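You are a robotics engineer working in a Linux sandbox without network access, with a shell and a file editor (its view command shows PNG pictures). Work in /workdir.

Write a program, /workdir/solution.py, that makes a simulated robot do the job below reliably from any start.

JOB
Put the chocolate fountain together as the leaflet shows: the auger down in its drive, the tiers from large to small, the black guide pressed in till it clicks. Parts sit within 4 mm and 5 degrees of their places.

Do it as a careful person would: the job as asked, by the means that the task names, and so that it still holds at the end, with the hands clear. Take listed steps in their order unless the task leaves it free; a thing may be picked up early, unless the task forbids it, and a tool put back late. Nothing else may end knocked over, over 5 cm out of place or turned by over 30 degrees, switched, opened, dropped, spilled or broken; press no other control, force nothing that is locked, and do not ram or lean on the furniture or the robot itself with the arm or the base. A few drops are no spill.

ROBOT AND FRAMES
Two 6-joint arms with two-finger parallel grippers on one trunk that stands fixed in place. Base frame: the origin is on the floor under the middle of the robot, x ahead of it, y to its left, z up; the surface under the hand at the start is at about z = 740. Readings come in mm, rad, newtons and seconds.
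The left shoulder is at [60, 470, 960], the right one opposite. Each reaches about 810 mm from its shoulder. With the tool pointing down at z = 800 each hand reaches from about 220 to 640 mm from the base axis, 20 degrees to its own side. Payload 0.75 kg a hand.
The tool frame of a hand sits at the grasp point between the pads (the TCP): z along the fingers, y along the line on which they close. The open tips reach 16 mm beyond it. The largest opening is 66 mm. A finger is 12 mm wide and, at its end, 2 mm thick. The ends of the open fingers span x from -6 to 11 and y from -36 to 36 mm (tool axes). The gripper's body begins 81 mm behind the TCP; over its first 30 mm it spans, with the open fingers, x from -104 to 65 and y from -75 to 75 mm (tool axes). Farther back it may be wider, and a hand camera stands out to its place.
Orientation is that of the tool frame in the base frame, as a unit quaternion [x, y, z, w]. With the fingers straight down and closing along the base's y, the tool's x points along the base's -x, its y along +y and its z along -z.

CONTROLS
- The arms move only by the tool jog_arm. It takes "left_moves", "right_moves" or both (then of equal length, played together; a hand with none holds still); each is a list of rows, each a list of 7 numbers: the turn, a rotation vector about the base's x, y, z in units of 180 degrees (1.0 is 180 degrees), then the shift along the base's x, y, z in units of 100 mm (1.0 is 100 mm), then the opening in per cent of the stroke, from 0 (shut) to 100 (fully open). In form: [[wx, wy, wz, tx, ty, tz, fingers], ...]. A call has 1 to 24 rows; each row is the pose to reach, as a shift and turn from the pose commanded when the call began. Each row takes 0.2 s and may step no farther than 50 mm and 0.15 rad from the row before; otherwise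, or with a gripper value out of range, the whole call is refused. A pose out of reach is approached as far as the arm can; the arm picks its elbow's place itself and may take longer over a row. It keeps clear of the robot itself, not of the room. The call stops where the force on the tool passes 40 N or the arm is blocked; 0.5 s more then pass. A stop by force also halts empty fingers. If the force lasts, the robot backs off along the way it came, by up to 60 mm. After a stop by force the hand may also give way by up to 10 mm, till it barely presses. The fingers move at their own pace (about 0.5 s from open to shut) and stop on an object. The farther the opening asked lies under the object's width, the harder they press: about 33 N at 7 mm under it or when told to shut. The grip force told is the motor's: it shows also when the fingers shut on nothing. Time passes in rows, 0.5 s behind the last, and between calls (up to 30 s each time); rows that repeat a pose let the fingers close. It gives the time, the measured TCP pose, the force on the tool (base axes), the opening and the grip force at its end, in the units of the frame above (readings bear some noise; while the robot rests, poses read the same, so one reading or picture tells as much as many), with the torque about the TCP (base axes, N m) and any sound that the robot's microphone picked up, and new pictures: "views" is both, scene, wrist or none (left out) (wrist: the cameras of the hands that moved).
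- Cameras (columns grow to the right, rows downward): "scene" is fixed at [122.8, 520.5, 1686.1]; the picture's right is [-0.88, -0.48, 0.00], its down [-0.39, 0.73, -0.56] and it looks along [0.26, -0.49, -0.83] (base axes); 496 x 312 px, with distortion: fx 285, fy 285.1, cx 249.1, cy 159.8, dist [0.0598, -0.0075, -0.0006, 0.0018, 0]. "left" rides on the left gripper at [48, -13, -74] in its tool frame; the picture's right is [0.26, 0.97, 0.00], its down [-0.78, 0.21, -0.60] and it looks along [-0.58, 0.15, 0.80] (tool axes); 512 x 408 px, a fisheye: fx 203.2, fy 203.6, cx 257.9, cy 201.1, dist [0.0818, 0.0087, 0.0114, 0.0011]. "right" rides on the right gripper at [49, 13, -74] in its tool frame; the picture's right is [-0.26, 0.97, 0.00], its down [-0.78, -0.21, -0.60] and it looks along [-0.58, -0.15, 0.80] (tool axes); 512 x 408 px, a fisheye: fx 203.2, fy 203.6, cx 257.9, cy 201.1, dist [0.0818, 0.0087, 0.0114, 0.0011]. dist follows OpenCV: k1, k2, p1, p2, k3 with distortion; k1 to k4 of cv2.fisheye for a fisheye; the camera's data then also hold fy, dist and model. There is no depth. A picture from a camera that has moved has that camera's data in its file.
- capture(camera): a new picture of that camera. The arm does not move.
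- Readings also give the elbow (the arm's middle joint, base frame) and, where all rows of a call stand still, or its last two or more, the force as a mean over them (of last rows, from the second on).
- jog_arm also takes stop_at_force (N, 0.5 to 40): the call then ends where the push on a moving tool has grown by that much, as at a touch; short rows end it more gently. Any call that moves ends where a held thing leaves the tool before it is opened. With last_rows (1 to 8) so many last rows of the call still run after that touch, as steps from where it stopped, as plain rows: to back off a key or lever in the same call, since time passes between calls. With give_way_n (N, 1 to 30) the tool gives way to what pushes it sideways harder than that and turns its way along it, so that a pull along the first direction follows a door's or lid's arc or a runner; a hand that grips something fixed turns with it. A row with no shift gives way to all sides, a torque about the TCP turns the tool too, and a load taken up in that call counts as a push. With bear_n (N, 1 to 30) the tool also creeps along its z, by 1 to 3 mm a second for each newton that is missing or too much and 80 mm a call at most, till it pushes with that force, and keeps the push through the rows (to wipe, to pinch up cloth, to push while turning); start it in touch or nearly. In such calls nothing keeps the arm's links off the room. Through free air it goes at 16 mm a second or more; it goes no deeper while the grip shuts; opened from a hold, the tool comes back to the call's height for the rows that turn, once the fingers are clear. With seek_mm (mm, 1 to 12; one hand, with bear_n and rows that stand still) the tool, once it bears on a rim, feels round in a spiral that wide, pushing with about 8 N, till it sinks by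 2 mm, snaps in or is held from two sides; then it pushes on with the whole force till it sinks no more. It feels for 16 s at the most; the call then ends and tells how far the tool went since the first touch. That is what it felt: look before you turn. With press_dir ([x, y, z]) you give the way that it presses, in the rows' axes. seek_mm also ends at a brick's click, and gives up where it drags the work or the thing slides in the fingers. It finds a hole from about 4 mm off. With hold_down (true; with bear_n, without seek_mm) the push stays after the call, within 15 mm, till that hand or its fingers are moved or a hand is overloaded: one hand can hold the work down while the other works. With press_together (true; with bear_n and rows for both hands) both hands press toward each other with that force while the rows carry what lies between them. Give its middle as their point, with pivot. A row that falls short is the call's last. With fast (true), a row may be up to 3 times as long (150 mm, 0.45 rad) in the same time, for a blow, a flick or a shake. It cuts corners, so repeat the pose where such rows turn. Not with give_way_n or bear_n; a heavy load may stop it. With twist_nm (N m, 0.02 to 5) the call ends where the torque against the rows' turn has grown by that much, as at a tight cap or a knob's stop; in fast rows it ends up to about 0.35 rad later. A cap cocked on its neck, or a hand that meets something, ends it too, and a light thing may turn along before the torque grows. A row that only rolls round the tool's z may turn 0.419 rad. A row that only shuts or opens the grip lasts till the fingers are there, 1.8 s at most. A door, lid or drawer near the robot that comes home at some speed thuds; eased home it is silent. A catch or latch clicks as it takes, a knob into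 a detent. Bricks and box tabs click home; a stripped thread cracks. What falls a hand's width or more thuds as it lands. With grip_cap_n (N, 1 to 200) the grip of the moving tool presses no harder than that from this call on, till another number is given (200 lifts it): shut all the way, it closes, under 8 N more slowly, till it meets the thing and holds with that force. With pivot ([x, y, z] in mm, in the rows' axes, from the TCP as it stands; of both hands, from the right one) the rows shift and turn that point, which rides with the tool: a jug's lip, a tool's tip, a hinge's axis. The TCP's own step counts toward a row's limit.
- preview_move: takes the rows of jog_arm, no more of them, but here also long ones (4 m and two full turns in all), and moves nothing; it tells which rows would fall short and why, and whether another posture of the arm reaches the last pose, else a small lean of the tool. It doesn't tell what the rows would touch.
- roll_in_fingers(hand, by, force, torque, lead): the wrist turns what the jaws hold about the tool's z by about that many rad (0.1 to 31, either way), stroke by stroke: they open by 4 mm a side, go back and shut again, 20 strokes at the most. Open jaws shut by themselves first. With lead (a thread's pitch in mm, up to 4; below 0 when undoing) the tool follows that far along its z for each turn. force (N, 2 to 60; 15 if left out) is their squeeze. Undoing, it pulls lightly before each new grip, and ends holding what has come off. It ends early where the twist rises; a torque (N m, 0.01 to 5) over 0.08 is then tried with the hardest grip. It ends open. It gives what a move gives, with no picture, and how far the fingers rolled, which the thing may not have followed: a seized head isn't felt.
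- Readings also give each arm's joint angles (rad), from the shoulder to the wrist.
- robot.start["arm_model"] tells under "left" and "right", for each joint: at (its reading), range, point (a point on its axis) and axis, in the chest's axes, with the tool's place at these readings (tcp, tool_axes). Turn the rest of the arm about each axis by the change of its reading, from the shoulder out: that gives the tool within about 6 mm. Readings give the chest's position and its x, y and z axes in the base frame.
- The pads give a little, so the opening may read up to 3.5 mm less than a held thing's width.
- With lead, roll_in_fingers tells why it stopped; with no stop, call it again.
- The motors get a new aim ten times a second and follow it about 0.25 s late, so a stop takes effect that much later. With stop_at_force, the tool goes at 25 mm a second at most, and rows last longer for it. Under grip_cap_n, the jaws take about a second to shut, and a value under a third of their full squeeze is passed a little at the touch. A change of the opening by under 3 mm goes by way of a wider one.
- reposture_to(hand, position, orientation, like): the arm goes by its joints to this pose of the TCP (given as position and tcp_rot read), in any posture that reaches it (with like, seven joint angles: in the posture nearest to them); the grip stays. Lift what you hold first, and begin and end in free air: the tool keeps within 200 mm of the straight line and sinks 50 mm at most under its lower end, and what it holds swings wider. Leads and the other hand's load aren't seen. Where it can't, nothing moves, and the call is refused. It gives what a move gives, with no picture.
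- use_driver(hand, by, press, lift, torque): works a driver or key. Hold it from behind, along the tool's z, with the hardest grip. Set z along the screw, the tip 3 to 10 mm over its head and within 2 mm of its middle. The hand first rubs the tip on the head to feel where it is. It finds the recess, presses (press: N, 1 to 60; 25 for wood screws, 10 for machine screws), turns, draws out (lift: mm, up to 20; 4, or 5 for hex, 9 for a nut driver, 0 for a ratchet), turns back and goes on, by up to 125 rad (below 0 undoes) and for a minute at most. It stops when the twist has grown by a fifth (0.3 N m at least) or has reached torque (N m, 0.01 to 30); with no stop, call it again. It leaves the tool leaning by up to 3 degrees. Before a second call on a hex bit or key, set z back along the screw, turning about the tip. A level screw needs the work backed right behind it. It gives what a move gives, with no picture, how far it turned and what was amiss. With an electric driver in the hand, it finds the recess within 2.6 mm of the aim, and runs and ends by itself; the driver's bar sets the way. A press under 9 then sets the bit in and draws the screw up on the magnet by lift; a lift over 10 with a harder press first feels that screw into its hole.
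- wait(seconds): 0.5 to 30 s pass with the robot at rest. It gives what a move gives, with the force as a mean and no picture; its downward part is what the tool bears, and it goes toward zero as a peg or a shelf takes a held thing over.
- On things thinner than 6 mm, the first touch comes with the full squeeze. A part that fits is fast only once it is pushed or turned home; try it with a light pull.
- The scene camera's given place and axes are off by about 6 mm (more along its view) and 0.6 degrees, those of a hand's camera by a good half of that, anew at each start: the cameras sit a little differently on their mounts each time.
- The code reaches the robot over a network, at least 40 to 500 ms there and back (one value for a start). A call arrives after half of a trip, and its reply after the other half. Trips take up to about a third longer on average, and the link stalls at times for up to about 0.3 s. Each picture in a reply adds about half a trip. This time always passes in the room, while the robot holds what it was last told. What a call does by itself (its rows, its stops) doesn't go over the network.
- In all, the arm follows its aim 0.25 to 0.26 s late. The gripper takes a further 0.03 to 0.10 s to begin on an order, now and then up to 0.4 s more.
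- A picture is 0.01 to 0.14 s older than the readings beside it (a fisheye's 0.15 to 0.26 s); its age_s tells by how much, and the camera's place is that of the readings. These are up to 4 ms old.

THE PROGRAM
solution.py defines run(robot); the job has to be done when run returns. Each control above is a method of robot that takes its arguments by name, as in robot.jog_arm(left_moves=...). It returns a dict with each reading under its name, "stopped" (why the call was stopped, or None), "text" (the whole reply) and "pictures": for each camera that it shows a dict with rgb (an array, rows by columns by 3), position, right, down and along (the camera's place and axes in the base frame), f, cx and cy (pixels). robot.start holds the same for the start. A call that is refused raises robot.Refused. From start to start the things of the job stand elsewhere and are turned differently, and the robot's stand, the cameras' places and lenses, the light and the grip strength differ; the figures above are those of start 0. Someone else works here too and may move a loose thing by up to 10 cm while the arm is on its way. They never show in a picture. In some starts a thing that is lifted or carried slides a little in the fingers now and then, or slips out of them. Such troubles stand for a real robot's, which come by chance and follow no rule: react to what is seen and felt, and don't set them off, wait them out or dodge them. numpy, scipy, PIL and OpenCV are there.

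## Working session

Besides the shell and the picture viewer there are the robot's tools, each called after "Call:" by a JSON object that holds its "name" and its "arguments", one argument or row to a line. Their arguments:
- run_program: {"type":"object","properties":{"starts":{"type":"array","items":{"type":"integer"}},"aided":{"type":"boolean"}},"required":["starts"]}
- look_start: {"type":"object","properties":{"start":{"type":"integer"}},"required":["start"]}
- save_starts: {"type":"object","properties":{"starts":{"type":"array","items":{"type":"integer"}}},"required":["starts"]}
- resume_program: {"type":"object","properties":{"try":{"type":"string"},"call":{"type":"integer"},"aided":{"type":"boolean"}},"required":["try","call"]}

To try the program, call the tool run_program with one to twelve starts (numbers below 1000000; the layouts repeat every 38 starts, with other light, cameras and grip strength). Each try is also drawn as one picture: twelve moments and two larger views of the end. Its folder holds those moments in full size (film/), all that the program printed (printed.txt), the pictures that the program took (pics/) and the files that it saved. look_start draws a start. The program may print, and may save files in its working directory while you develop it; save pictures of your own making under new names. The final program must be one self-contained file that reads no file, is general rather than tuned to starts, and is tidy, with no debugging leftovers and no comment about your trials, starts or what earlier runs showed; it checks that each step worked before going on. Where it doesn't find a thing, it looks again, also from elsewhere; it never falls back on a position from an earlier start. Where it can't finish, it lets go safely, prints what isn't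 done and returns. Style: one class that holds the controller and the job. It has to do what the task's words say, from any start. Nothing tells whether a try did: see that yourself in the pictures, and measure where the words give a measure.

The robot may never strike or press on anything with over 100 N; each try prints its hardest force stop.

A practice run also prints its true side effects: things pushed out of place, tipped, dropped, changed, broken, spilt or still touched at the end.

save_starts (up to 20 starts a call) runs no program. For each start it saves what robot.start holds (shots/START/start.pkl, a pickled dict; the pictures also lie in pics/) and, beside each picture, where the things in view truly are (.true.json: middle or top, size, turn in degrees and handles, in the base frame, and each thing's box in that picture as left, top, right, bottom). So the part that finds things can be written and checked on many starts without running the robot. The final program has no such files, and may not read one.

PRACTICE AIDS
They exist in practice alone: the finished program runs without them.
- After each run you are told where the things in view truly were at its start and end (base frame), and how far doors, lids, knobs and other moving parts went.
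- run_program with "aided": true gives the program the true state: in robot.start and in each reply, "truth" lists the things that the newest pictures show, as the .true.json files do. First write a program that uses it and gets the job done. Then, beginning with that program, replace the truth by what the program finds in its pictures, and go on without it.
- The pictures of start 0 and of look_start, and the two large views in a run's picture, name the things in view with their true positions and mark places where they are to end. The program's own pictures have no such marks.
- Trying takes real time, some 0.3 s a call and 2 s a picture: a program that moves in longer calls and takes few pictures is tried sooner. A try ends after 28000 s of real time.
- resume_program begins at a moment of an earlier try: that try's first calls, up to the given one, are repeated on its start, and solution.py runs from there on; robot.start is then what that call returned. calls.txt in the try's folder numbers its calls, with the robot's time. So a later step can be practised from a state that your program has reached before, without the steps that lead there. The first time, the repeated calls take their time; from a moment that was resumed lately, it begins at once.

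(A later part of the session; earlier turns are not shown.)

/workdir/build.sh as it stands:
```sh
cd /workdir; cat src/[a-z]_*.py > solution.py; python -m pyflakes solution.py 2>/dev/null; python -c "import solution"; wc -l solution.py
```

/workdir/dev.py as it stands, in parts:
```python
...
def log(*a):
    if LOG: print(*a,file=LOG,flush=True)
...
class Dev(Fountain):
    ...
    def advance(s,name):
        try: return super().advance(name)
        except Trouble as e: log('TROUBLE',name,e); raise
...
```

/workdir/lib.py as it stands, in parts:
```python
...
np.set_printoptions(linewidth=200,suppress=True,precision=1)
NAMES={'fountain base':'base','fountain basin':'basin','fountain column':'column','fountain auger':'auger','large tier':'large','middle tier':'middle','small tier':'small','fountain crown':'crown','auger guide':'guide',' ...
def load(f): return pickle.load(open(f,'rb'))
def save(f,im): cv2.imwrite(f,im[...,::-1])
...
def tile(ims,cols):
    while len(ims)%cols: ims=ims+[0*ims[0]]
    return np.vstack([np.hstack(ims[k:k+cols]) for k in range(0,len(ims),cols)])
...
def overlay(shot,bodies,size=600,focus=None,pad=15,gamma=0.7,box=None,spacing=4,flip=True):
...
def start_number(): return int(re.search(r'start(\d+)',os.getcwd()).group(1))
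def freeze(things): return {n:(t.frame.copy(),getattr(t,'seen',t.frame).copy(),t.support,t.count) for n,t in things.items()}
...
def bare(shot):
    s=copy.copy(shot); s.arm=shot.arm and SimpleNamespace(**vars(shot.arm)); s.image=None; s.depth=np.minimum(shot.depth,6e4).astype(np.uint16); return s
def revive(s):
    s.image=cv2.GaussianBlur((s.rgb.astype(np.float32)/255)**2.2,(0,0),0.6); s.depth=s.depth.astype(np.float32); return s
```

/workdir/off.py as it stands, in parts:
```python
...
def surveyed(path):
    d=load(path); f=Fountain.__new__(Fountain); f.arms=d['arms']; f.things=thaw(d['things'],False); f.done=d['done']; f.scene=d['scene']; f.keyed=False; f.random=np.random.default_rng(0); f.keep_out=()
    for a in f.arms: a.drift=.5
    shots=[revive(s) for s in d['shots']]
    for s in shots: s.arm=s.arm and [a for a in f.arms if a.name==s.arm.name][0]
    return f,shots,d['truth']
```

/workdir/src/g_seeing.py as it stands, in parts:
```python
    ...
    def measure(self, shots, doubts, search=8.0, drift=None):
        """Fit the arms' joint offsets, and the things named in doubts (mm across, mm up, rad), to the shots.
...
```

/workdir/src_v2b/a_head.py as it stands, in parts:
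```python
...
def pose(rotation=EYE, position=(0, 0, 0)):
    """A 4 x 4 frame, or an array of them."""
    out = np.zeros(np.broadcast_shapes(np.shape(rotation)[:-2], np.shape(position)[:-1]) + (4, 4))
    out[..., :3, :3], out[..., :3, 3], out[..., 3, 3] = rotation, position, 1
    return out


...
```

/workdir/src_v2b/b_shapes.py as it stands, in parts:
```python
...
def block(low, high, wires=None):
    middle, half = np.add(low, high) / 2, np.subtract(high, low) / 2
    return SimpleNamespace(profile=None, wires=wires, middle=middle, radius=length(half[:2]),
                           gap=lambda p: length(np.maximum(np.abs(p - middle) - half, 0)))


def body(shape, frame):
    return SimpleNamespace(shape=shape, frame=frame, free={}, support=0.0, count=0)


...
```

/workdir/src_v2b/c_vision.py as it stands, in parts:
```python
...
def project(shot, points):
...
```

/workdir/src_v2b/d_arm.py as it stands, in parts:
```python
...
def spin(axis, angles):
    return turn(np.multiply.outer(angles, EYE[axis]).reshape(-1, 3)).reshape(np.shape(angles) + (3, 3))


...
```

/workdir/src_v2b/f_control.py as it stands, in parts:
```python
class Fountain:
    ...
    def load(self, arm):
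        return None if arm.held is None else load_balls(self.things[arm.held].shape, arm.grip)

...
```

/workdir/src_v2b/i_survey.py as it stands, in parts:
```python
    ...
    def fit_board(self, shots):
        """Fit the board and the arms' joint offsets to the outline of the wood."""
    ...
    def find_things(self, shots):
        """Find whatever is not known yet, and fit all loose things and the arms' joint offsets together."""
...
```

Call:
{"name": "run_program", "arguments": {
  "starts": [400,401,402,403,404,405,406,407,408,409],
  "aided": true
}}

```text
start 400: the program ran to its end; ended at 265 s after 146 calls; force stops 0; side effects: none; picture: runs/036_start400/film.png
truly, at the start (base frame, mm): fountain base middle [520.0, 129.0, 802.0], turned -89.0 degrees; fountain basin middle [521.0, 367.0, 773.0], turned -163.0 degrees; fountain column middle [499.0, -1.0, 846.0], turned -61.0 degrees; fountain auger middle [522.0, -186.0, 861.0], turned -89.0 degrees; large tier middle [333.0, -266.0, 775.0], turned 157.0 degrees; middle tier middle [334.0, -56.0, 772.0], turned -61.0 degrees; small tier middle [304.0, 256.0, 771.0], turned -171.0 degrees; fountain crown middle [281.0, 369.0, 768.0], turned -8.0 degrees; auger guide middle [396.0, 77.0, 771.0], turned 61.0 degrees; auger holder middle [522.0, -186.0, 776.0], turned -89.0 degrees; walnut serving board middle [440.0, 127.0, 747.0], turned -89.0 degrees
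truly, at the end (base frame, mm): fountain base middle [520.0, 129.0, 802.0], turned -89.0 degrees; fountain basin middle [525.0, 128.0, 848.0], turned -177.0 degrees; fountain column middle [526.0, 128.0, 924.0], turned -58.0 degrees; fountain auger middle [522.0, -186.0, 861.0], turned -89.0 degrees; large tier middle [333.0, -266.0, 775.0], turned 157.0 degrees; middle tier middle [334.0, -56.0, 772.0], turned -61.0 degrees; small tier middle [304.0, 256.0, 771.0], turned -171.0 degrees; fountain crown middle [281.0, 369.0, 768.0], turned -8.0 degrees; auger guide middle [396.0, 77.0, 771.0], turned 61.0 degrees

start 401: the program ran to its end; ended at 224 s after 108 calls; force stops 0; side effects: none; picture: runs/036_start401/film.png
truly, at the start (base frame, mm): fountain base middle [589.0, 11.0, 802.0], turned 19.0 degrees; fountain basin middle [558.0, 277.0, 773.0], turned 149.0 degrees; fountain column middle [601.0, -348.0, 846.0], turned -42.0 degrees; fountain auger middle [565.0, -271.0, 861.0], turned -89.0 degrees; large tier middle [421.0, -272.0, 775.0], turned -89.0 degrees; middle tier middle [413.0, -110.0, 772.0], turned -89.0 degrees; small tier middle [339.0, 148.0, 771.0], turned -95.0 degrees; fountain crown middle [431.0, 89.0, 768.0], turned 91.0 degrees; auger guide middle [319.0, 4.0, 771.0], turned 27.0 degrees; walnut serving board middle [487.0, 43.0, 747.0], turned -89.0 degrees; auger holder middle [566.0, -271.0, 776.0], turned -89.0 degrees
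truly, at the end (base frame, mm): fountain base middle [589.0, 11.0, 802.0], turned 19.0 degrees; fountain basin middle [587.0, 15.0, 848.0], turned 155.0 degrees; fountain column middle [588.0, 15.0, 924.0], turned -40.0 degrees; fountain auger middle [565.0, -271.0, 861.0], turned -89.0 degrees; large tier middle [421.0, -272.0, 775.0], turned -89.0 degrees; middle tier middle [413.0, -110.0, 772.0], turned -89.0 degrees; small tier middle [339.0, 148.0, 771.0], turned -95.0 degrees; fountain crown middle [431.0, 89.0, 768.0], turned 91.0 degrees; auger guide middle [319.0, 4.0, 771.0], turned 27.0 degrees; auger holder middle [566.0, -271.0, 776.0], turned -89.0 degrees

start 402: the program ran to its end; ended at 314 s after 146 calls; force stops 0; side effects: none; picture: runs/036_start402/film.png
truly, at the start (base frame, mm): fountain base middle [575.0, 109.0, 802.0], turned -177.0 degrees; fountain basin middle [561.0, 345.0, 773.0], turned -69.0 degrees; fountain column middle [551.0, -30.0, 846.0], turned -141.0 degrees; fountain auger middle [533.0, -192.0, 861.0], turned -90.0 degrees; large tier middle [381.0, -248.0, 775.0], turned -113.0 degrees; middle tier middle [347.0, -16.0, 772.0], turned -30.0 degrees; small tier middle [316.0, 231.0, 771.0], turned -44.0 degrees; fountain crown middle [294.0, 396.0, 768.0], turned 38.0 degrees; auger guide middle [297.0, 105.0, 771.0], turned -67.0 degrees; walnut serving board middle [459.0, 124.0, 747.0], turned -90.0 degrees; auger holder middle [533.0, -192.0, 776.0], turned -90.0 degrees
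truly, at the end (base frame, mm): fountain base middle [575.0, 109.0, 802.0], turned -177.0 degrees; fountain basin middle [576.0, 104.0, 848.0], turned -71.0 degrees; fountain column middle [575.0, 104.0, 924.0], turned -145.0 degrees; fountain auger middle [533.0, -192.0, 861.0], turned -90.0 degrees; large tier middle [381.0, -248.0, 775.0], turned -113.0 degrees; middle tier middle [347.0, -16.0, 772.0], turned -30.0 degrees; small tier middle [316.0, 231.0, 771.0], turned -44.0 degrees; fountain crown middle [294.0, 396.0, 768.0], turned 38.0 degrees; auger guide middle [297.0, 105.0, 771.0], turned -67.0 degrees

start 403: the program ran to its end; ended at 280 s after 131 calls; force stops 0; side effects: none; picture: runs/036_start403/film.png
truly, at the start (base frame, mm): fountain base middle [528.0, 53.0, 802.0], turned -109.0 degrees; fountain basin middle [510.0, 299.0, 773.0], turned -21.0 degrees; fountain column middle [574.0, -160.0, 846.0], turned 0.0 degrees; fountain auger middle [496.0, -258.0, 861.0], turned -90.0 degrees; large tier middle [326.0, -274.0, 775.0], turned 22.0 degrees; middle tier middle [314.0, -83.0, 772.0], turned 151.0 degrees; small tier middle [296.0, 184.0, 771.0], turned 119.0 degrees; fountain crown middle [297.0, 367.0, 768.0], turned 129.0 degrees; auger guide middle [360.0, 64.0, 771.0], turned -31.0 degrees; walnut serving board middle [419.0, 56.0, 747.0], turned -90.0 degrees; auger holder middle [496.0, -258.0, 776.0], turned -90.0 degrees
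truly, at the end (base frame, mm): fountain base middle [528.0, 53.0, 802.0], turned -109.0 degrees; fountain basin middle [533.0, 51.0, 848.0], turned -16.0 degrees; fountain column middle [533.0, 52.0, 924.0], turned 33.0 degrees; fountain auger middle [496.0, -258.0, 861.0], turned -90.0 degrees; large tier middle [326.0, -274.0, 775.0], turned 22.0 degrees; middle tier middle [314.0, -83.0, 772.0], turned 151.0 degrees; small tier middle [296.0, 184.0, 771.0], turned 119.0 degrees; fountain crown middle [297.0, 367.0, 768.0], turned 129.0 degrees; auger guide middle [360.0, 64.0, 771.0], turned -31.0 degrees; auger holder middle [496.0, -258.0, 776.0], turned -90.0 degrees
column: the column is not where it was expected

start 404: the program ran to its end; ended at 243 s after 103 calls; force stops 0; side effects: none; picture: runs/036_start404/film.png
truly, at the start (base frame, mm): fountain base middle [554.0, 95.0, 802.0], turned -89.0 degrees; fountain basin middle [530.0, 354.0, 773.0], turned 68.0 degrees; fountain column middle [597.0, -53.0, 846.0], turned -9.0 degrees; fountain auger middle [557.0, -220.0, 861.0], turned -89.0 degrees; large tier middle [408.0, -312.0, 775.0], turned -101.0 degrees; middle tier middle [370.0, -120.0, 772.0], turned 67.0 degrees; small tier middle [318.0, 298.0, 771.0], turned -62.0 degrees; fountain crown middle [346.0, 423.0, 768.0], turned -113.0 degrees; auger guide middle [361.0, 42.0, 771.0], turned -93.0 degrees; walnut serving board middle [474.0, 93.0, 747.0], turned -89.0 degrees; auger holder middle [557.0, -220.0, 776.0], turned -89.0 degrees
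truly, at the end (base frame, mm): fountain base middle [554.0, 95.0, 802.0], turned -89.0 degrees; fountain basin middle [530.0, 354.0, 773.0], turned 68.0 degrees; fountain column middle [597.0, -53.0, 846.0], turned -9.0 degrees; fountain auger middle [557.0, -220.0, 861.0], turned -84.0 degrees; large tier middle [408.0, -312.0, 775.0], turned -101.0 degrees; middle tier middle [370.0, -120.0, 772.0], turned 67.0 degrees; small tier middle [318.0, 298.0, 771.0], turned -62.0 degrees; fountain crown middle [347.0, 423.0, 768.0], turned -113.0 degrees; auger guide middle [360.0, 41.0, 771.0], turned -93.0 degrees

start 405: the program ran to its end; ended at 359 s after 147 calls; force stops 0; side effects: fount crown on the floor; picture: runs/036_start405/film.png
truly, at the start (base frame, mm): fountain base middle [524.0, 47.0, 802.0], turned -99.0 degrees; fountain basin middle [537.0, 287.0, 773.0], turned 3.0 degrees; fountain column middle [583.0, -157.0, 846.0], turned -120.0 degrees; fountain auger middle [509.0, -241.0, 861.0], turned -90.0 degrees; large tier middle [347.0, -298.0, 775.0], turned 1.0 degrees; middle tier middle [324.0, -54.0, 772.0], turned -30.0 degrees; small tier middle [304.0, 153.0, 771.0], turned 131.0 degrees; fountain crown middle [289.0, 370.0, 768.0], turned 8.0 degrees; auger guide middle [500.0, -85.0, 771.0], turned -115.0 degrees; walnut serving board middle [433.0, 74.0, 747.0], turned -90.0 degrees; auger holder middle [509.0, -241.0, 776.0], turned -90.0 degrees
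truly, at the end (base frame, mm): fountain base middle [524.0, 47.0, 802.0], turned -99.0 degrees; fountain basin middle [537.0, 287.0, 773.0], turned 3.0 degrees; fountain column middle [583.0, -157.0, 846.0], turned -120.0 degrees; fountain auger middle [459.0, -314.0, 765.0], turned 177.0 degrees; large tier middle [347.0, -298.0, 775.0], turned 1.0 degrees; middle tier middle [324.0, -54.0, 772.0], turned -30.0 degrees; small tier middle [304.0, 153.0, 771.0], turned 131.0 degrees; fountain crown middle [115.0, 343.0, 14.0], turned -150.0 degrees; auger guide middle [451.0, -55.0, 771.0], turned -115.0 degrees; auger holder middle [509.0, -241.0, 776.0], turned -90.0 degrees

start 406: the program ran to its end; ended at 246 s after 106 calls; force stops 0; side effects: none; picture: runs/036_start406/film.png
truly, at the start (base frame, mm): fountain base middle [596.0, 219.0, 802.0], turned -98.0 degrees; fountain basin middle [529.0, 509.0, 773.0], turned -7.0 degrees; fountain column middle [579.0, 29.0, 846.0], turned -3.0 degrees; fountain auger middle [553.0, -117.0, 861.0], turned -89.0 degrees; large tier middle [381.0, -215.0, 774.0], turned 150.0 degrees; middle tier middle [342.0, 69.0, 772.0], turned 151.0 degrees; small tier middle [361.0, 324.0, 771.0], turned -89.0 degrees; fountain crown middle [306.0, 475.0, 768.0], turned 12.0 degrees; auger guide middle [415.0, 220.0, 771.0], turned 90.0 degrees; auger holder middle [553.0, -117.0, 776.0], turned -89.0 degrees; walnut serving board middle [470.0, 196.0, 747.0], turned -89.0 degrees; fountain leaflet middle [806.0, 279.0, 873.0], turned -91.0 degrees
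truly, at the end (base frame, mm): fountain base middle [596.0, 219.0, 802.0], turned -98.0 degrees; fountain basin middle [529.0, 509.0, 773.0], turned -7.0 degrees; fountain column middle [579.0, 29.0, 846.0], turned -3.0 degrees; fountain auger middle [553.0, -117.0, 861.0], turned -89.0 degrees; large tier middle [381.0, -215.0, 774.0], turned 150.0 degrees; middle tier middle [342.0, 69.0, 772.0], turned 151.0 degrees; small tier middle [361.0, 324.0, 771.0], turned -89.0 degrees; fountain crown middle [309.0, 474.0, 768.0], turned 12.0 degrees; auger guide middle [416.0, 219.0, 771.0], turned 91.0 degrees

start 407: the program ran to its end; ended at 348 s after 146 calls; force stops 0; side effects: none; picture: runs/036_start407/film.png
truly, at the start (base frame, mm): fountain base middle [552.0, -5.0, 802.0], turned 119.0 degrees; fountain basin middle [529.0, 232.0, 773.0], turned -89.0 degrees; fountain column middle [593.0, -201.0, 846.0], turned 85.0 degrees; fountain auger middle [566.0, -297.0, 861.0], turned -89.0 degrees; large tier middle [428.0, -392.0, 775.0], turned -104.0 degrees; middle tier middle [371.0, -133.0, 772.0], turned 0.0 degrees; small tier middle [369.0, 109.0, 771.0], turned -96.0 degrees; fountain crown middle [316.0, 237.0, 768.0], turned 65.0 degrees; auger guide middle [366.0, 28.0, 771.0], turned -57.0 degrees; walnut serving board middle [484.0, 16.0, 747.0], turned -89.0 degrees; auger holder middle [566.0, -297.0, 776.0], turned -89.0 degrees
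truly, at the end (base frame, mm): fountain base middle [552.0, -5.0, 802.0], turned 119.0 degrees; fountain basin middle [529.0, 232.0, 773.0], turned -89.0 degrees; fountain column middle [593.0, -201.0, 846.0], turned 85.0 degrees; fountain auger middle [440.0, -194.0, 765.0], turned -175.0 degrees; large tier middle [428.0, -392.0, 775.0], turned -104.0 degrees; middle tier middle [371.0, -133.0, 772.0], turned 0.0 degrees; small tier middle [369.0, 109.0, 771.0], turned -96.0 degrees; auger guide middle [318.0, 59.0, 771.0], turned -58.0 degrees; auger holder middle [566.0, -297.0, 776.0], turned -89.0 degrees

start 408: the program ran to its end; ended at 254 s after 100 calls; force stops 0; side effects: none; picture: runs/036_start408/film.png
truly, at the start (base frame, mm): fountain base middle [551.0, -52.0, 802.0], turned 172.0 degrees; fountain basin middle [571.0, 241.0, 773.0], turned 94.0 degrees; fountain column middle [634.0, -225.0, 846.0], turned -47.0 degrees; fountain auger middle [538.0, -313.0, 861.0], turned -91.0 degrees; large tier middle [422.0, -313.0, 775.0], turned -1.0 degrees; middle tier middle [351.0, -144.0, 772.0], turned 36.0 degrees; small tier middle [342.0, 98.0, 771.0], turned -37.0 degrees; fountain crown middle [362.0, 251.0, 768.0], turned -91.0 degrees; auger guide middle [377.0, 337.0, 771.0], turned -137.0 degrees; walnut serving board middle [471.0, 4.0, 747.0], turned -91.0 degrees; auger holder middle [538.0, -313.0, 776.0], turned -91.0 degrees
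truly, at the end (base frame, mm): fountain base middle [551.0, -52.0, 802.0], turned 172.0 degrees; fountain basin middle [571.0, 241.0, 773.0], turned 94.0 degrees; fountain column middle [634.0, -225.0, 846.0], turned -47.0 degrees; fountain auger middle [538.0, -317.0, 862.0], turned -93.0 degrees; large tier middle [422.0, -313.0, 775.0], turned -1.0 degrees; middle tier middle [351.0, -144.0, 772.0], turned 36.0 degrees; small tier middle [342.0, 98.0, 771.0], turned -37.0 degrees; fountain crown middle [364.0, 248.0, 768.0], turned -90.0 degrees; auger guide middle [381.0, 336.0, 771.0], turned -134.0 degrees; auger holder middle [538.0, -313.0, 776.0], turned -91.0 degrees

start 409: the program ran to its end; ended at 360 s after 146 calls; force stops 0; side effects: fount crown on the floor; picture: runs/036_start409/film.png
truly, at the start (base frame, mm): fountain base middle [551.0, 103.0, 802.0], turned -89.0 degrees; fountain basin middle [551.0, 340.0, 773.0], turned 100.0 degrees; fountain column middle [356.0, 61.0, 846.0], turned 168.0 degrees; fountain auger middle [552.0, -212.0, 861.0], turned -89.0 degrees; large tier middle [377.0, -245.0, 775.0], turned -76.0 degrees; middle tier middle [376.0, -82.0, 772.0], turned 8.0 degrees; small tier middle [359.0, 205.0, 771.0], turned -14.0 degrees; fountain crown middle [315.0, 422.0, 768.0], turned -65.0 degrees; auger guide middle [419.0, 119.0, 771.0], turned -114.0 degrees; walnut serving board middle [471.0, 102.0, 747.0], turned -89.0 degrees; auger holder middle [552.0, -212.0, 776.0], turned -89.0 degrees
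truly, at the end (base frame, mm): fountain base middle [551.0, 103.0, 802.0], turned -89.0 degrees; fountain basin middle [551.0, 340.0, 773.0], turned 100.0 degrees; fountain column middle [351.0, 62.0, 846.0], turned 178.0 degrees; fountain auger middle [501.0, -286.0, 765.0], turned 2.0 degrees; large tier middle [377.0, -245.0, 775.0], turned -76.0 degrees; middle tier middle [376.0, -82.0, 772.0], turned 8.0 degrees; small tier middle [359.0, 205.0, 771.0], turned -14.0 degrees; fountain crown middle [-839.0, 411.0, 14.0], turned -22.0 degrees; auger guide middle [384.0, 119.0, 767.0], turned 71.0 degrees
```

```bash
cd /workdir && cp v2_solution.py solution.py; for s in 400 401 402 403; do echo == $s; sed -n '/INJECT/,$p' runs/036_start$s/log.txt | grep -v "^    ->" | cut -c1-130 | head -16; done; grep -h "LANDED\|SURVEY\|FAIL" runs/036_start40[4-9]/log.txt | cut -c1-210
```

```text
== 400
INJECT slide
  look 17 column 0.42/380 d[ 1.  -0.6 -3.3] tilt[ 0.5 -0.3]
  look 18 column 0.86/344 d[0.1 0.  0.1] tilt[0.5 0.4]
REGAIN [ -0.7  -0.5 157.4] 0.8603803203267834
  look 19 column 0.87/322 d[0.1 0.  0.6] tilt[ 0.2 -0.2]
let_go #93  column 36.9
  look 20 column 0.78/249 d[-1.1  3.1 -0. ] tilt[-0.1 -0. ]
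pick #98  column left pitch 45 az -88 at [501.1   0.7 753. ]
  look 21 column 0.79/226 d[-0.   1.5  0.2] tilt[-0.1 -0. ]
  look 22 column 0.80/221 d[ 0.   0.1 -0.1] tilt[-0.1 -0. ]
  look 23 column 0.81/376 d[-0.3  0.4  0.2] tilt[ 0.7 -0.5]
fit #113  column left width 36.9
  watch True [-165.3  -37.8   75.4]
  look 24 column 0.77/482 d[-0.4  0.3 -0.7] tilt[0.5 0.1] basin 0.70/481 d[ 0.3 -0.2 -0. ] tilt[0. 0.]
thread #120  19
  look 25 column 0.81/528 d[-0.1 -0.1 -0. ] tilt[-0.  -0.2] basin 0.68/456 d[0.1 0.1 0. ] tilt[0. 0.]
== 401
INJECT slide
fit #75  column right width 36.7
  watch True [-157.    46.1   78.9]
  look 19 column 0.37/477 d[-3.5  1.6 -1.3] tilt[ 1.7 -0.2] basin 0.59/358 d[-1.7  1.1  0. ] tilt[0. 0.]
  look 20 column 0.80/425 d[0.1 0.3 0.6] tilt[ 1.5 -0.6]
REGAIN [ -0.1   0.6 156.2] 0.7967705967526244
thread #82  19
  look 21 column 0.79/448 d[-0.  -0.3  0. ] tilt[-0.4  0.1] basin 0.65/295 d[-0.1  0.7 -0. ] tilt[0. 0.]
  look 22 column 0.80/460 d[-0.6 -1.3 -0.6] tilt[-0.2  0.2] basin 0.68/309 d[-0.2 -0.   0. ] tilt[0. 0.]
let_go #99  column 36.4
  look 23 column 0.81/404 d[ 1.1 -0.9 -1.2] tilt[ 0.3 -0. ]
  INSPECT column True [ 0.7 -1.2 -1.2] tilt 0.3 sup 0.81/404
SEATED column {'centre': [588.0, 15.0, 924.0], 'tilt': 0, 'foot_top_z': [832.0, 1017.0], 'yaw': -40.0}
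mark column 104
wall 260 cpu 43
== 402
INJECT slide
  look 19 column 0.27/366 d[  2.2 -10.3  -2.1] tilt[-0.3  3.4]
  look 20 column 0.72/397 d[-0.2 -0.5 -0.2] tilt[ 0.3 -0.3]
REGAIN [ -0.4   0.2 159.4] 0.722402145379064
  look 21 column 0.69/301 d[ 0.9 -0.1  1.1] tilt[-0.1  0. ]
let_go #94  column 37.4
  look 22 column 0.64/261 d[-1.7  3.8 -0.1] tilt[0.1 0.1]
pick #99  column left pitch 55 az -76 at [552.2 -33.9 753. ]
  look 23 column 0.66/190 d[-0.2  0.4 -0.1] tilt[0.1 0.1]
  look 24 column 0.71/227 d[ 0.1 -0.  -0.2] tilt[0.1 0.1]
  look 25 column 0.70/374 d[ 1.2 -1.3  1. ] tilt[-0.2  0.2]
fit #112  column left width 37.4
  watch True [-178.4  -48.4   88.5]
  look 26 column 0.77/520 d[-0.6  0.7 -0. ] tilt[ 0.2 -0.2] basin 0.69/420 d[ 0.6 -0.6  0. ] tilt[0. 0.]
thread #119  19
  look 27 column 0.77/579 d[ 0.1 -0.2 -0.2] tilt[ 0.1 -0.3] basin 0.68/412 d[0.2 0.  0. ] tilt[0. 0.]
== 403
INJECT slide
fit #85  column right width 36.7
  watch True [-43.2 178.2  86.9]
  look 24 column 0.34/449 d[ 2.2 -0.7 -2.6] tilt[-0.6  1. ] basin 0.57/414 d[-0.2  2.5  0. ] tilt[0. 0.]
TROUBLE column the column is not where it was expected
recover column 90
  look 25 column 0.40/330 d[ 8.5  1.6 -0.8] tilt[-3.8 -0.8]
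  look 26 column 0.79/524 d[ 0.6 -0.7  0.3] tilt[-2.7 -0.6]
REGAIN [  5.1  -0.5 164. ] 0.7924909005422713
fit #97  column right width 28.8
  watch True [-29.4 158.6  47.5]
  look 27 column 0.75/450 d[ 0.2 -1.3  0. ] tilt[0.3 0.5] basin 0.57/374 d[-0.1  0.9  0. ] tilt[0. 0.]
thread #102  19
  look 28 column 0.75/465 d[-0.   0.2 -0.1] tilt[ 0.2 -0.2] basin 0.60/373 d[-0.1 -0.1  0. ] tilt[0. 0.]
  look 29 column 0.71/456 d[-1.8 -0.8 -0.1] tilt[0.  0.3] basin 0.53/346 d[-0.4  0.3  0. ] tilt[0. 0.]
let_go #121  column 28.8
SURVEY 1 keyed True yaw 1.8 missing [] boar 8:0.86 base 10:0.74 basi 14:0.78 larg 7:0.69 hold 9:0.78 auge 9:0.63 colu 9:0.73 smal 10:0.71 crow 13:0.84 guid 9:0.73 midd 5:0.62
SURVEY 2 keyed True yaw 1.8 missing [] boar 9:0.87 base 11:0.75 basi 15:0.78 larg 10:0.70 hold 12:0.76 auge 11:0.59 colu 11:0.77 smal 9:0.71 crow 13:0.83 guid 10:0.72 midd 7:0.65
LANDED guide {'centre': [360.0, 41.0, 771.0], 'yaw': -93.0, 'tilt': 0, 'foot_top_z': [754.0, 788.0]}
LANDED crown {'centre': [347.0, 423.0, 768.0], 'yaw': -113.0, 'tilt': 0, 'foot_top_z': [754.0, 782.0]}
LANDED auger {'centre': [557.0, -220.0, 861.0], 'yaw': -84.0, 'tilt': 0, 'foot_top_z': [758.0, 965.0]}
SURVEY 1 keyed True yaw -0.2 missing [] boar 3:0.87 base 3:0.72 basi 3:0.79 larg 4:0.69 hold 3:0.70 auge 3:0.58 colu 4:0.77 smal 2:0.74 crow 2:0.86 guid 0:0.74 midd 3:0.63
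SURVEY 4 keyed True yaw -0.2 missing ['auger', 'crown'] boar 2:0.86 base 2:0.71 basi 3:0.79 larg 3:0.69 hold 2:0.75 colu 3:0.74 smal 2:0.69 guid 1:0.71 midd 2:0.64
LANDED guide {'centre': [451.0, -55.0, 771.0], 'yaw': -115.0, 'tilt': 0, 'foot_top_z': [754.0, 788.0]}
LANDED crown {'centre': [115.0, 343.0, 14.0], 'yaw': -150.0, 'tilt': 180, 'foot_top_z': [0.0, 28.0]}
LANDED auger {'centre': [459.0, -314.0, 765.0], 'yaw': 177.0, 'tilt': 90, 'foot_top_z': [751.0, 778.0]}
SURVEY 1 keyed True yaw -0.5 missing [] boar 6:0.81 base 7:0.71 basi 8:0.76 larg 4:0.70 hold 5:0.80 auge 5:0.59 colu 6:0.77 smal 7:0.69 crow 7:0.77 guid 8:0.81 midd 5:0.64
SURVEY 2 keyed True yaw -0.5 missing [] boar 7:0.80 base 8:0.72 basi 9:0.77 larg 5:0.68 hold 6:0.79 auge 6:0.60 colu 7:0.78 smal 8:0.68 crow 9:0.77 guid 10:0.77 midd 6:0.64
LANDED guide {'centre': [416.0, 219.0, 771.0], 'yaw': 91.0, 'tilt': 0, 'foot_top_z': [754.0, 788.0]}
LANDED crown {'centre': [309.0, 474.0, 768.0], 'yaw': 12.0, 'tilt': 0, 'foot_top_z': [754.0, 782.0]}
LANDED auger {'centre': [553.0, -117.0, 861.0], 'yaw': -89.0, 'tilt': 0, 'foot_top_z': [758.0, 965.0]}
SURVEY 1 keyed True yaw 0.3 missing [] boar 1:0.84 base 2:0.68 basi 2:0.84 hold 1:0.74 auge 1:0.58 colu 1:0.74 crow 2:0.81 guid 5:0.70 larg 1:0.61 midd 0:0.58 smal 1:0.64
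SURVEY 4 keyed True yaw 0.3 missing ['auger'] boar 2:0.84 base 1:0.68 basi 1:0.85 larg 2:0.61 hold 2:0.83 colu 2:0.73 guid 2:0.69 midd 2:0.64 smal 2:0.65 crow 1050:0.53
LANDED guide {'centre': [318.0, 59.0, 771.0], 'yaw': -58.0, 'tilt': 0, 'foot_top_z': [754.0, 788.0]}
LANDED crown {'centre': [-37.0, 171.0, 60.0], 'yaw': 148.0, 'tilt': 0, 'foot_top_z': [46.0, 74.0]}
LANDED auger {'centre': [440.0, -194.0, 765.0], 'yaw': -175.0, 'tilt': 90, 'foot_top_z': [750.0, 779.0]}
SURVEY 1 keyed True yaw -0.5 missing [] boar 3:0.87 base 3:0.74 basi 2:0.80 larg 5:0.69 hold 5:0.74 auge 5:0.63 colu 5:0.77 midd 3:0.70 smal 1:0.69 crow 2:0.81 guid 4:0.64
SURVEY 2 keyed True yaw -0.5 missing [] boar 3:0.87 base 3:0.73 basi 3:0.81 larg 4:0.71 hold 5:0.75 auge 5:0.54 colu 4:0.78 smal 2:0.70 crow 2:0.80 guid 4:0.69 midd 3:0.68
LANDED guide {'centre': [381.0, 336.0, 771.0], 'yaw': -134.0, 'tilt': 0, 'foot_top_z': [754.0, 788.0]}
LANDED crown {'centre': [364.0, 248.0, 768.0], 'yaw': -90.0, 'tilt': 0, 'foot_top_z': [754.0, 782.0]}
LANDED auger {'centre': [538.0, -317.0, 862.0], 'yaw': -93.0, 'tilt': 2, 'foot_top_z': [758.0, 965.0]}
SURVEY 1 keyed True yaw 0.4 missing [] boar 1:0.85 base 2:0.72 basi 3:0.82 hold 3:0.75 auge 3:0.60 colu 1:0.78 crow 3:0.77 guid 5:0.74 larg 3:0.60 midd 1:0.63 smal 1:0.66
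SURVEY 4 keyed True yaw 0.4 missing ['auger', 'guide'] boar 1:0.84 base 3:0.71 basi 3:0.82 hold 5:0.79 colu 2:0.79 larg 4:0.62 midd 2:0.60 smal 1:0.65 crow 1826:0.52
LANDED guide {'centre': [384.0, 119.0, 767.0], 'yaw': 71.0, 'tilt': 94, 'foot_top_z': [752.0, 781.0]}
LANDED crown {'centre': [-839.0, 411.0, 14.0], 'yaw': -22.0, 'tilt': 180, 'foot_top_z': [0.0, 28.0]}
LANDED auger {'centre': [501.0, -286.0, 765.0], 'yaw': 2.0, 'tilt': 90, 'foot_top_z': [751.0, 778.0]}
```

```bash
cd /workdir; grep -h "SURVEY" runs/03[12]_start{7,34,33,45,71,72,83,109,110,121,148,159,186,224,262}/log.txt 2>/dev/null | grep -o "SURVEY [0-9]*\|colu [0-9:.]*\|larg [0-9:.]*" | tr '\n' ' '; echo; cat e11.py | head -30; cat > e18.py <<'E'
from off import *
import sys
ims=[]
for st in (405,407,409):
    seen=[]
    f,shots,T=surveyed(f'runs/036_start{st}/survey4.pkl')
    f.fit_board(shots); f.find_things(shots); seen=[s for s in shots if s.arm]
    for k in (3,):
        d=load(f'runs/036_start{st}/survey{k}.pkl'); more=[revive(s) for s in d['shots'] if s.arm]
        for s in more: s.arm=[a for a in f.arms if a.name==s.arm.name][0]
        seen=more+seen
    f.measure(seen,{},0,.5)
    pickle.dump((f.arms,freeze(f.things),[bare(s) for s in seen],T),open(f'/tmp/lying{st}.pkl','wb'))
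    t=T['auger']; R=spin(2,np.radians(t['yaw']))@spin(1,np.pi/2); b=body(SHAPES['auger'],pose(R,t['centre'])@pose(EYE,-SHAPES['auger'].middle))
    ims+=[overlay(s,[body(block((0,0,0),(0,0,0)),pose())],400,box=[*project(s,np.array(t['centre'])),70]) for s in seen if s.arm.name=='right'][-4:]
save('v/b.png',tile(ims,4))
E
python e18.py
```

```text
SURVEY 3 larg 3:0.71 colu 70:0.66 SURVEY 3 larg 2:0.71 colu 69:0.69 SURVEY 3 larg 7:0.69 colu 101:0.55 SURVEY 3 larg 7:0.69 colu 101:0.57 SURVEY 1 colu 10:0.69 larg 20:0.76 SURVEY 3 colu 74:0.58 larg 3:0.58 SURVEY 6 colu 77:0.61 larg 3:0.60 SURVEY 1 colu 10:0.72 larg 19:0.77 SURVEY 3 larg 7:0.69 colu 99:0.53 SURVEY 3 colu 74:0.61 larg 2:0.66 SURVEY 1 colu 9:0.78 larg 20:0.81 SURVEY 3 larg 8:0.73 colu 102:0.59 SURVEY 3 larg 3:0.74 colu 71:0.69 SURVEY 3 larg 7:0.66 colu 101:0.54 SURVEY 3 colu 71:0.65 larg 2:0.65 SURVEY 3 larg 7:0.72 colu 100:0.57 SURVEY 3 larg 7:0.74 colu 101:0.60 SURVEY 3 colu 100:0.52 larg 8:0.61 
from off import *
import sys,lib
def test(run,first=1):
    st=int(run.split('start')[1]); f,shots,T=surveyed(f'runs/{run}/survey{first}.pkl'); k=[first]; t0=time.time()
    def look_round(stray=0):
        p=f'runs/{run}/survey{k[0]}.pkl'
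        if not os.path.exists(p): p=f'runs/{run}/survey{first}.pkl'
        k[0]+=1; sh=[revive(s) for s in load(p)['shots']]
        for s in sh: s.arm=s.arm and [a for a in f.arms if a.name==s.arm.name][0]
        return sh
    f.look_round=look_round; ft=f.find_tipped
    def find_tipped(name,shots):
        was=f.things.get(name); ft(name,shots); b=f.things.get(name)
        print(run,name,'was',was and '%.2f'%was.support,'true',truth(st)[name]['centre'],truth(st)[name]['tilt'],'kept' if b is was else '%.2f/%d %s tilt %.0f to %.0f'%(b.support,b.count,carry(b.frame,b.shape.middle),np.degrees(np.arccos(b.frame[2,2])),np.degrees(np.arctan2(b.frame[1,2],b.frame[0,2]))),round(time.time()-t0),flush=True)
    f.find_tipped=find_tipped; Fountain.survey(f); return f
if __name__=='__main__':
    for r in sys.argv[1:]: test(r.split(':')[0],int((r+':1').split(':')[1]))
```

View /workdir/v/b.png

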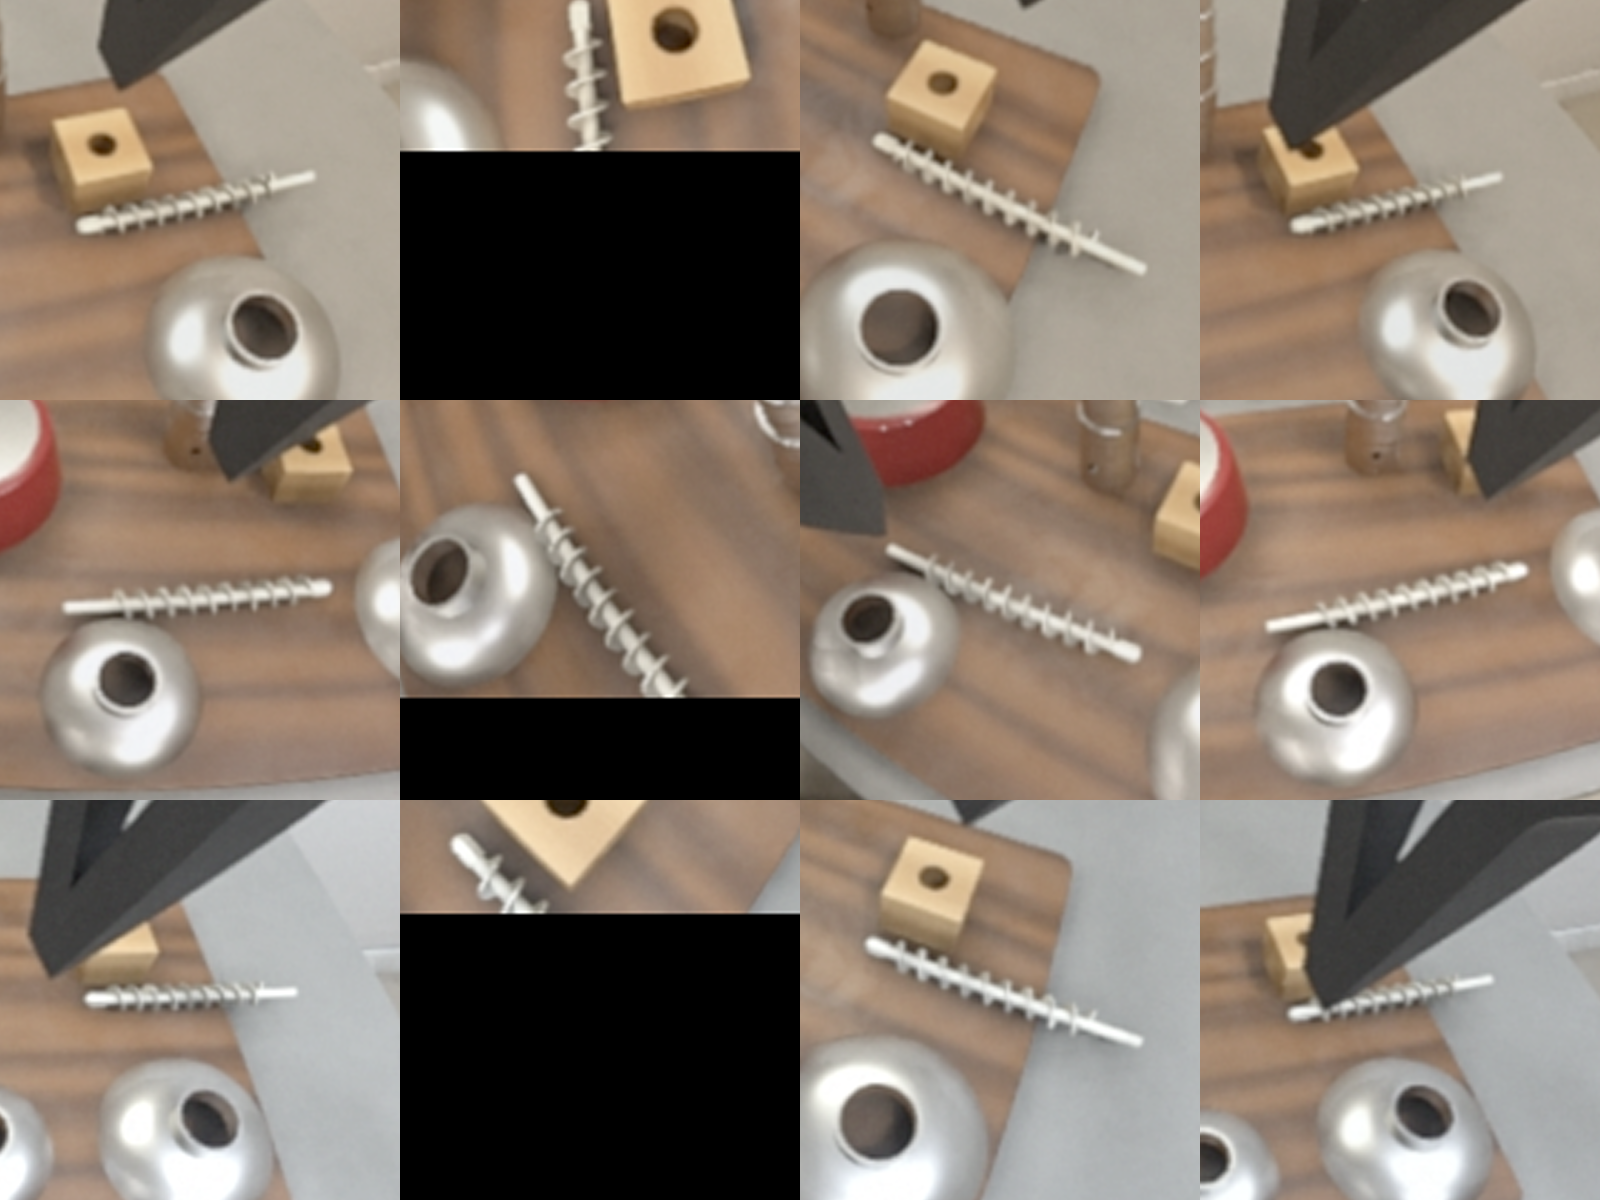

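```bash
cd /workdir && sed -i -E 's/"(large|middle|small)"/"\1 tier"/g' src/*.py && sed -i "s/'large tier':'large'/'large tier':'large tier'/; s/'middle tier':'middle'/'middle tier':'middle tier'/; s/'small tier':'small'/'small tier':'small tier'/" lib.py && grep -n ' tier"' src/*.py | cut -c1-160; sh build.sh; python -m pyflakes --version; awk 'length>120 {print FNR": "length}' solution.py; python - <<'E'
import ast,re,collections
src=open('/workdir/solution.py').read(); t=ast.parse(src)
words=collections.Counter(re.findall(r'[A-Za-z_]\w*',src))
defs=[n.name for n in ast.walk(t) if isinstance(n,(ast.FunctionDef,ast.ClassDef))]
top=[x.id for n in t.body if isinstance(n,ast.Assign) for tg in n.targets for x in ast.walk(tg) if isinstance(x,ast.Name)]
print('used once:',[d for d in defs+top if words[d]<2])
for f in ast.walk(t):
    if isinstance(f,ast.FunctionDef):
        st={x.id for x in ast.walk(f) if isinstance(x,ast.Name) and isinstance(x.ctx,ast.Store)}|{a.arg for a in f.args.args}
        ld={x.id for x in ast.walk(f) if isinstance(x,ast.Name) and isinstance(x.ctx,ast.Load)}
        if st-ld-{'_'}: print(f.name,st-ld-{'_'})
print('classes',[n.name for n in ast.walk(t) if isinstance(n,ast.ClassDef)])
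print([l for l in src.splitlines() if re.search(r'open\(|truth|pickle|trial|debug|TODO|layout|import ',l)])
E
grep -n "#" solution.py
```

```text
src/b_shapes.py:83:    "large tier": tier(71.3, 40.7, 22.5),
src/b_shapes.py:84:    "middle tier": tier(57.2, 36.7, 19.5),
src/b_shapes.py:85:    "small tier": tier(43.3, 33.5, 16.5),
src/e_parts.py:34:    "large tier": handling(across(36.7, 50.2, 45, 53, 60, 66), 4, "column", 51, [110, 40.5], 24),
src/e_parts.py:35:    "middle tier": handling(across(32.7, 44.2, 45, 53, 60, 65), 4, "column", 95.5, [69, 36.3], 20),
src/e_parts.py:36:    "small tier": handling(across(29.5, 38.2, 45, 53, 60, 64), 4, "column", 135, [33], 17),
src/e_parts.py:40:SEARCH_ORDER = ("base", "basin", "large tier", "holder", "column", "middle tier", "small tier", "crown", "guide")
src/i_survey.py:95:            if name in ("large tier", "guide"):
1540 solution.py
used once: ['__init__']
joints {'self'}
passage {'self'}
span {'self'}
classes ['Fountain']
['from types import SimpleNamespace', 'import cv2', 'import numpy as np', 'from scipy.sparse.csgraph import shortest_path', 'from scipy.spatial import cKDTree', 'from scipy.spatial.transform import Rotation']
83:# ---------------------------------------------------------------- the parts (mm)
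182:# ---------------------------------------------------------------- cameras and outline fitting
490:# ---------------------------------------------------------------- the arms
598:# ---------------------------------------------------------------- how each part is held and where it goes
666:    # ------------------------------------------------------------ readings and motion
767:    # ------------------------------------------------------------ keeping clear
834:    # ------------------------------------------------------------ looking
939:    # ------------------------------------------------------------ choosing postures
1068:    # ------------------------------------------------------------ taking and passing on
1202:    # ------------------------------------------------------------ fitting
1325:    # ------------------------------------------------------------ finding the things
1452:    # ------------------------------------------------------------ the job
python3.13: No module named pyflakes
```

```bash
cd /workdir && python - <<'E'
import builtins,dis,types,solution
def walk(c):
    for i in dis.get_instructions(c):
        if i.opname=='LOAD_GLOBAL' and not hasattr(solution,i.argval) and not hasattr(builtins,i.argval): print('undefined',c.co_name,i.argval)
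    for k in c.co_consts:
        if isinstance(k,types.CodeType): walk(k)
walk(compile(open('solution.py').read(),'s','exec')); print('names ok')
E
cp solution.py v3_solution.py; python mock.py "[5]"; cat > x2.py <<'E'
import sys; sys.path.insert(0,'/workdir')
from dev import *
CASES={410:('large tier',True),411:('auger',False),412:('column',False),413:('auger',True),414:('basin',False),415:('column',True)}
class GiveUp(Dev):
    def install(s,name):
        s.advance(CASES[start_number()][0]); log('holding',[a.held for a in s.arms]); return False
    def set_down(s,arm):
        if arm.held and CASES[start_number()][1]: raise RuntimeError('no place (test)')
        return super().set_down(arm)
def run(robot):
    GiveUp(robot).run()
E
cp x2.py solution.py
```

```text
names ok
5 baL | coR | auR | laR | miR | smL | crL | guL |  3
```

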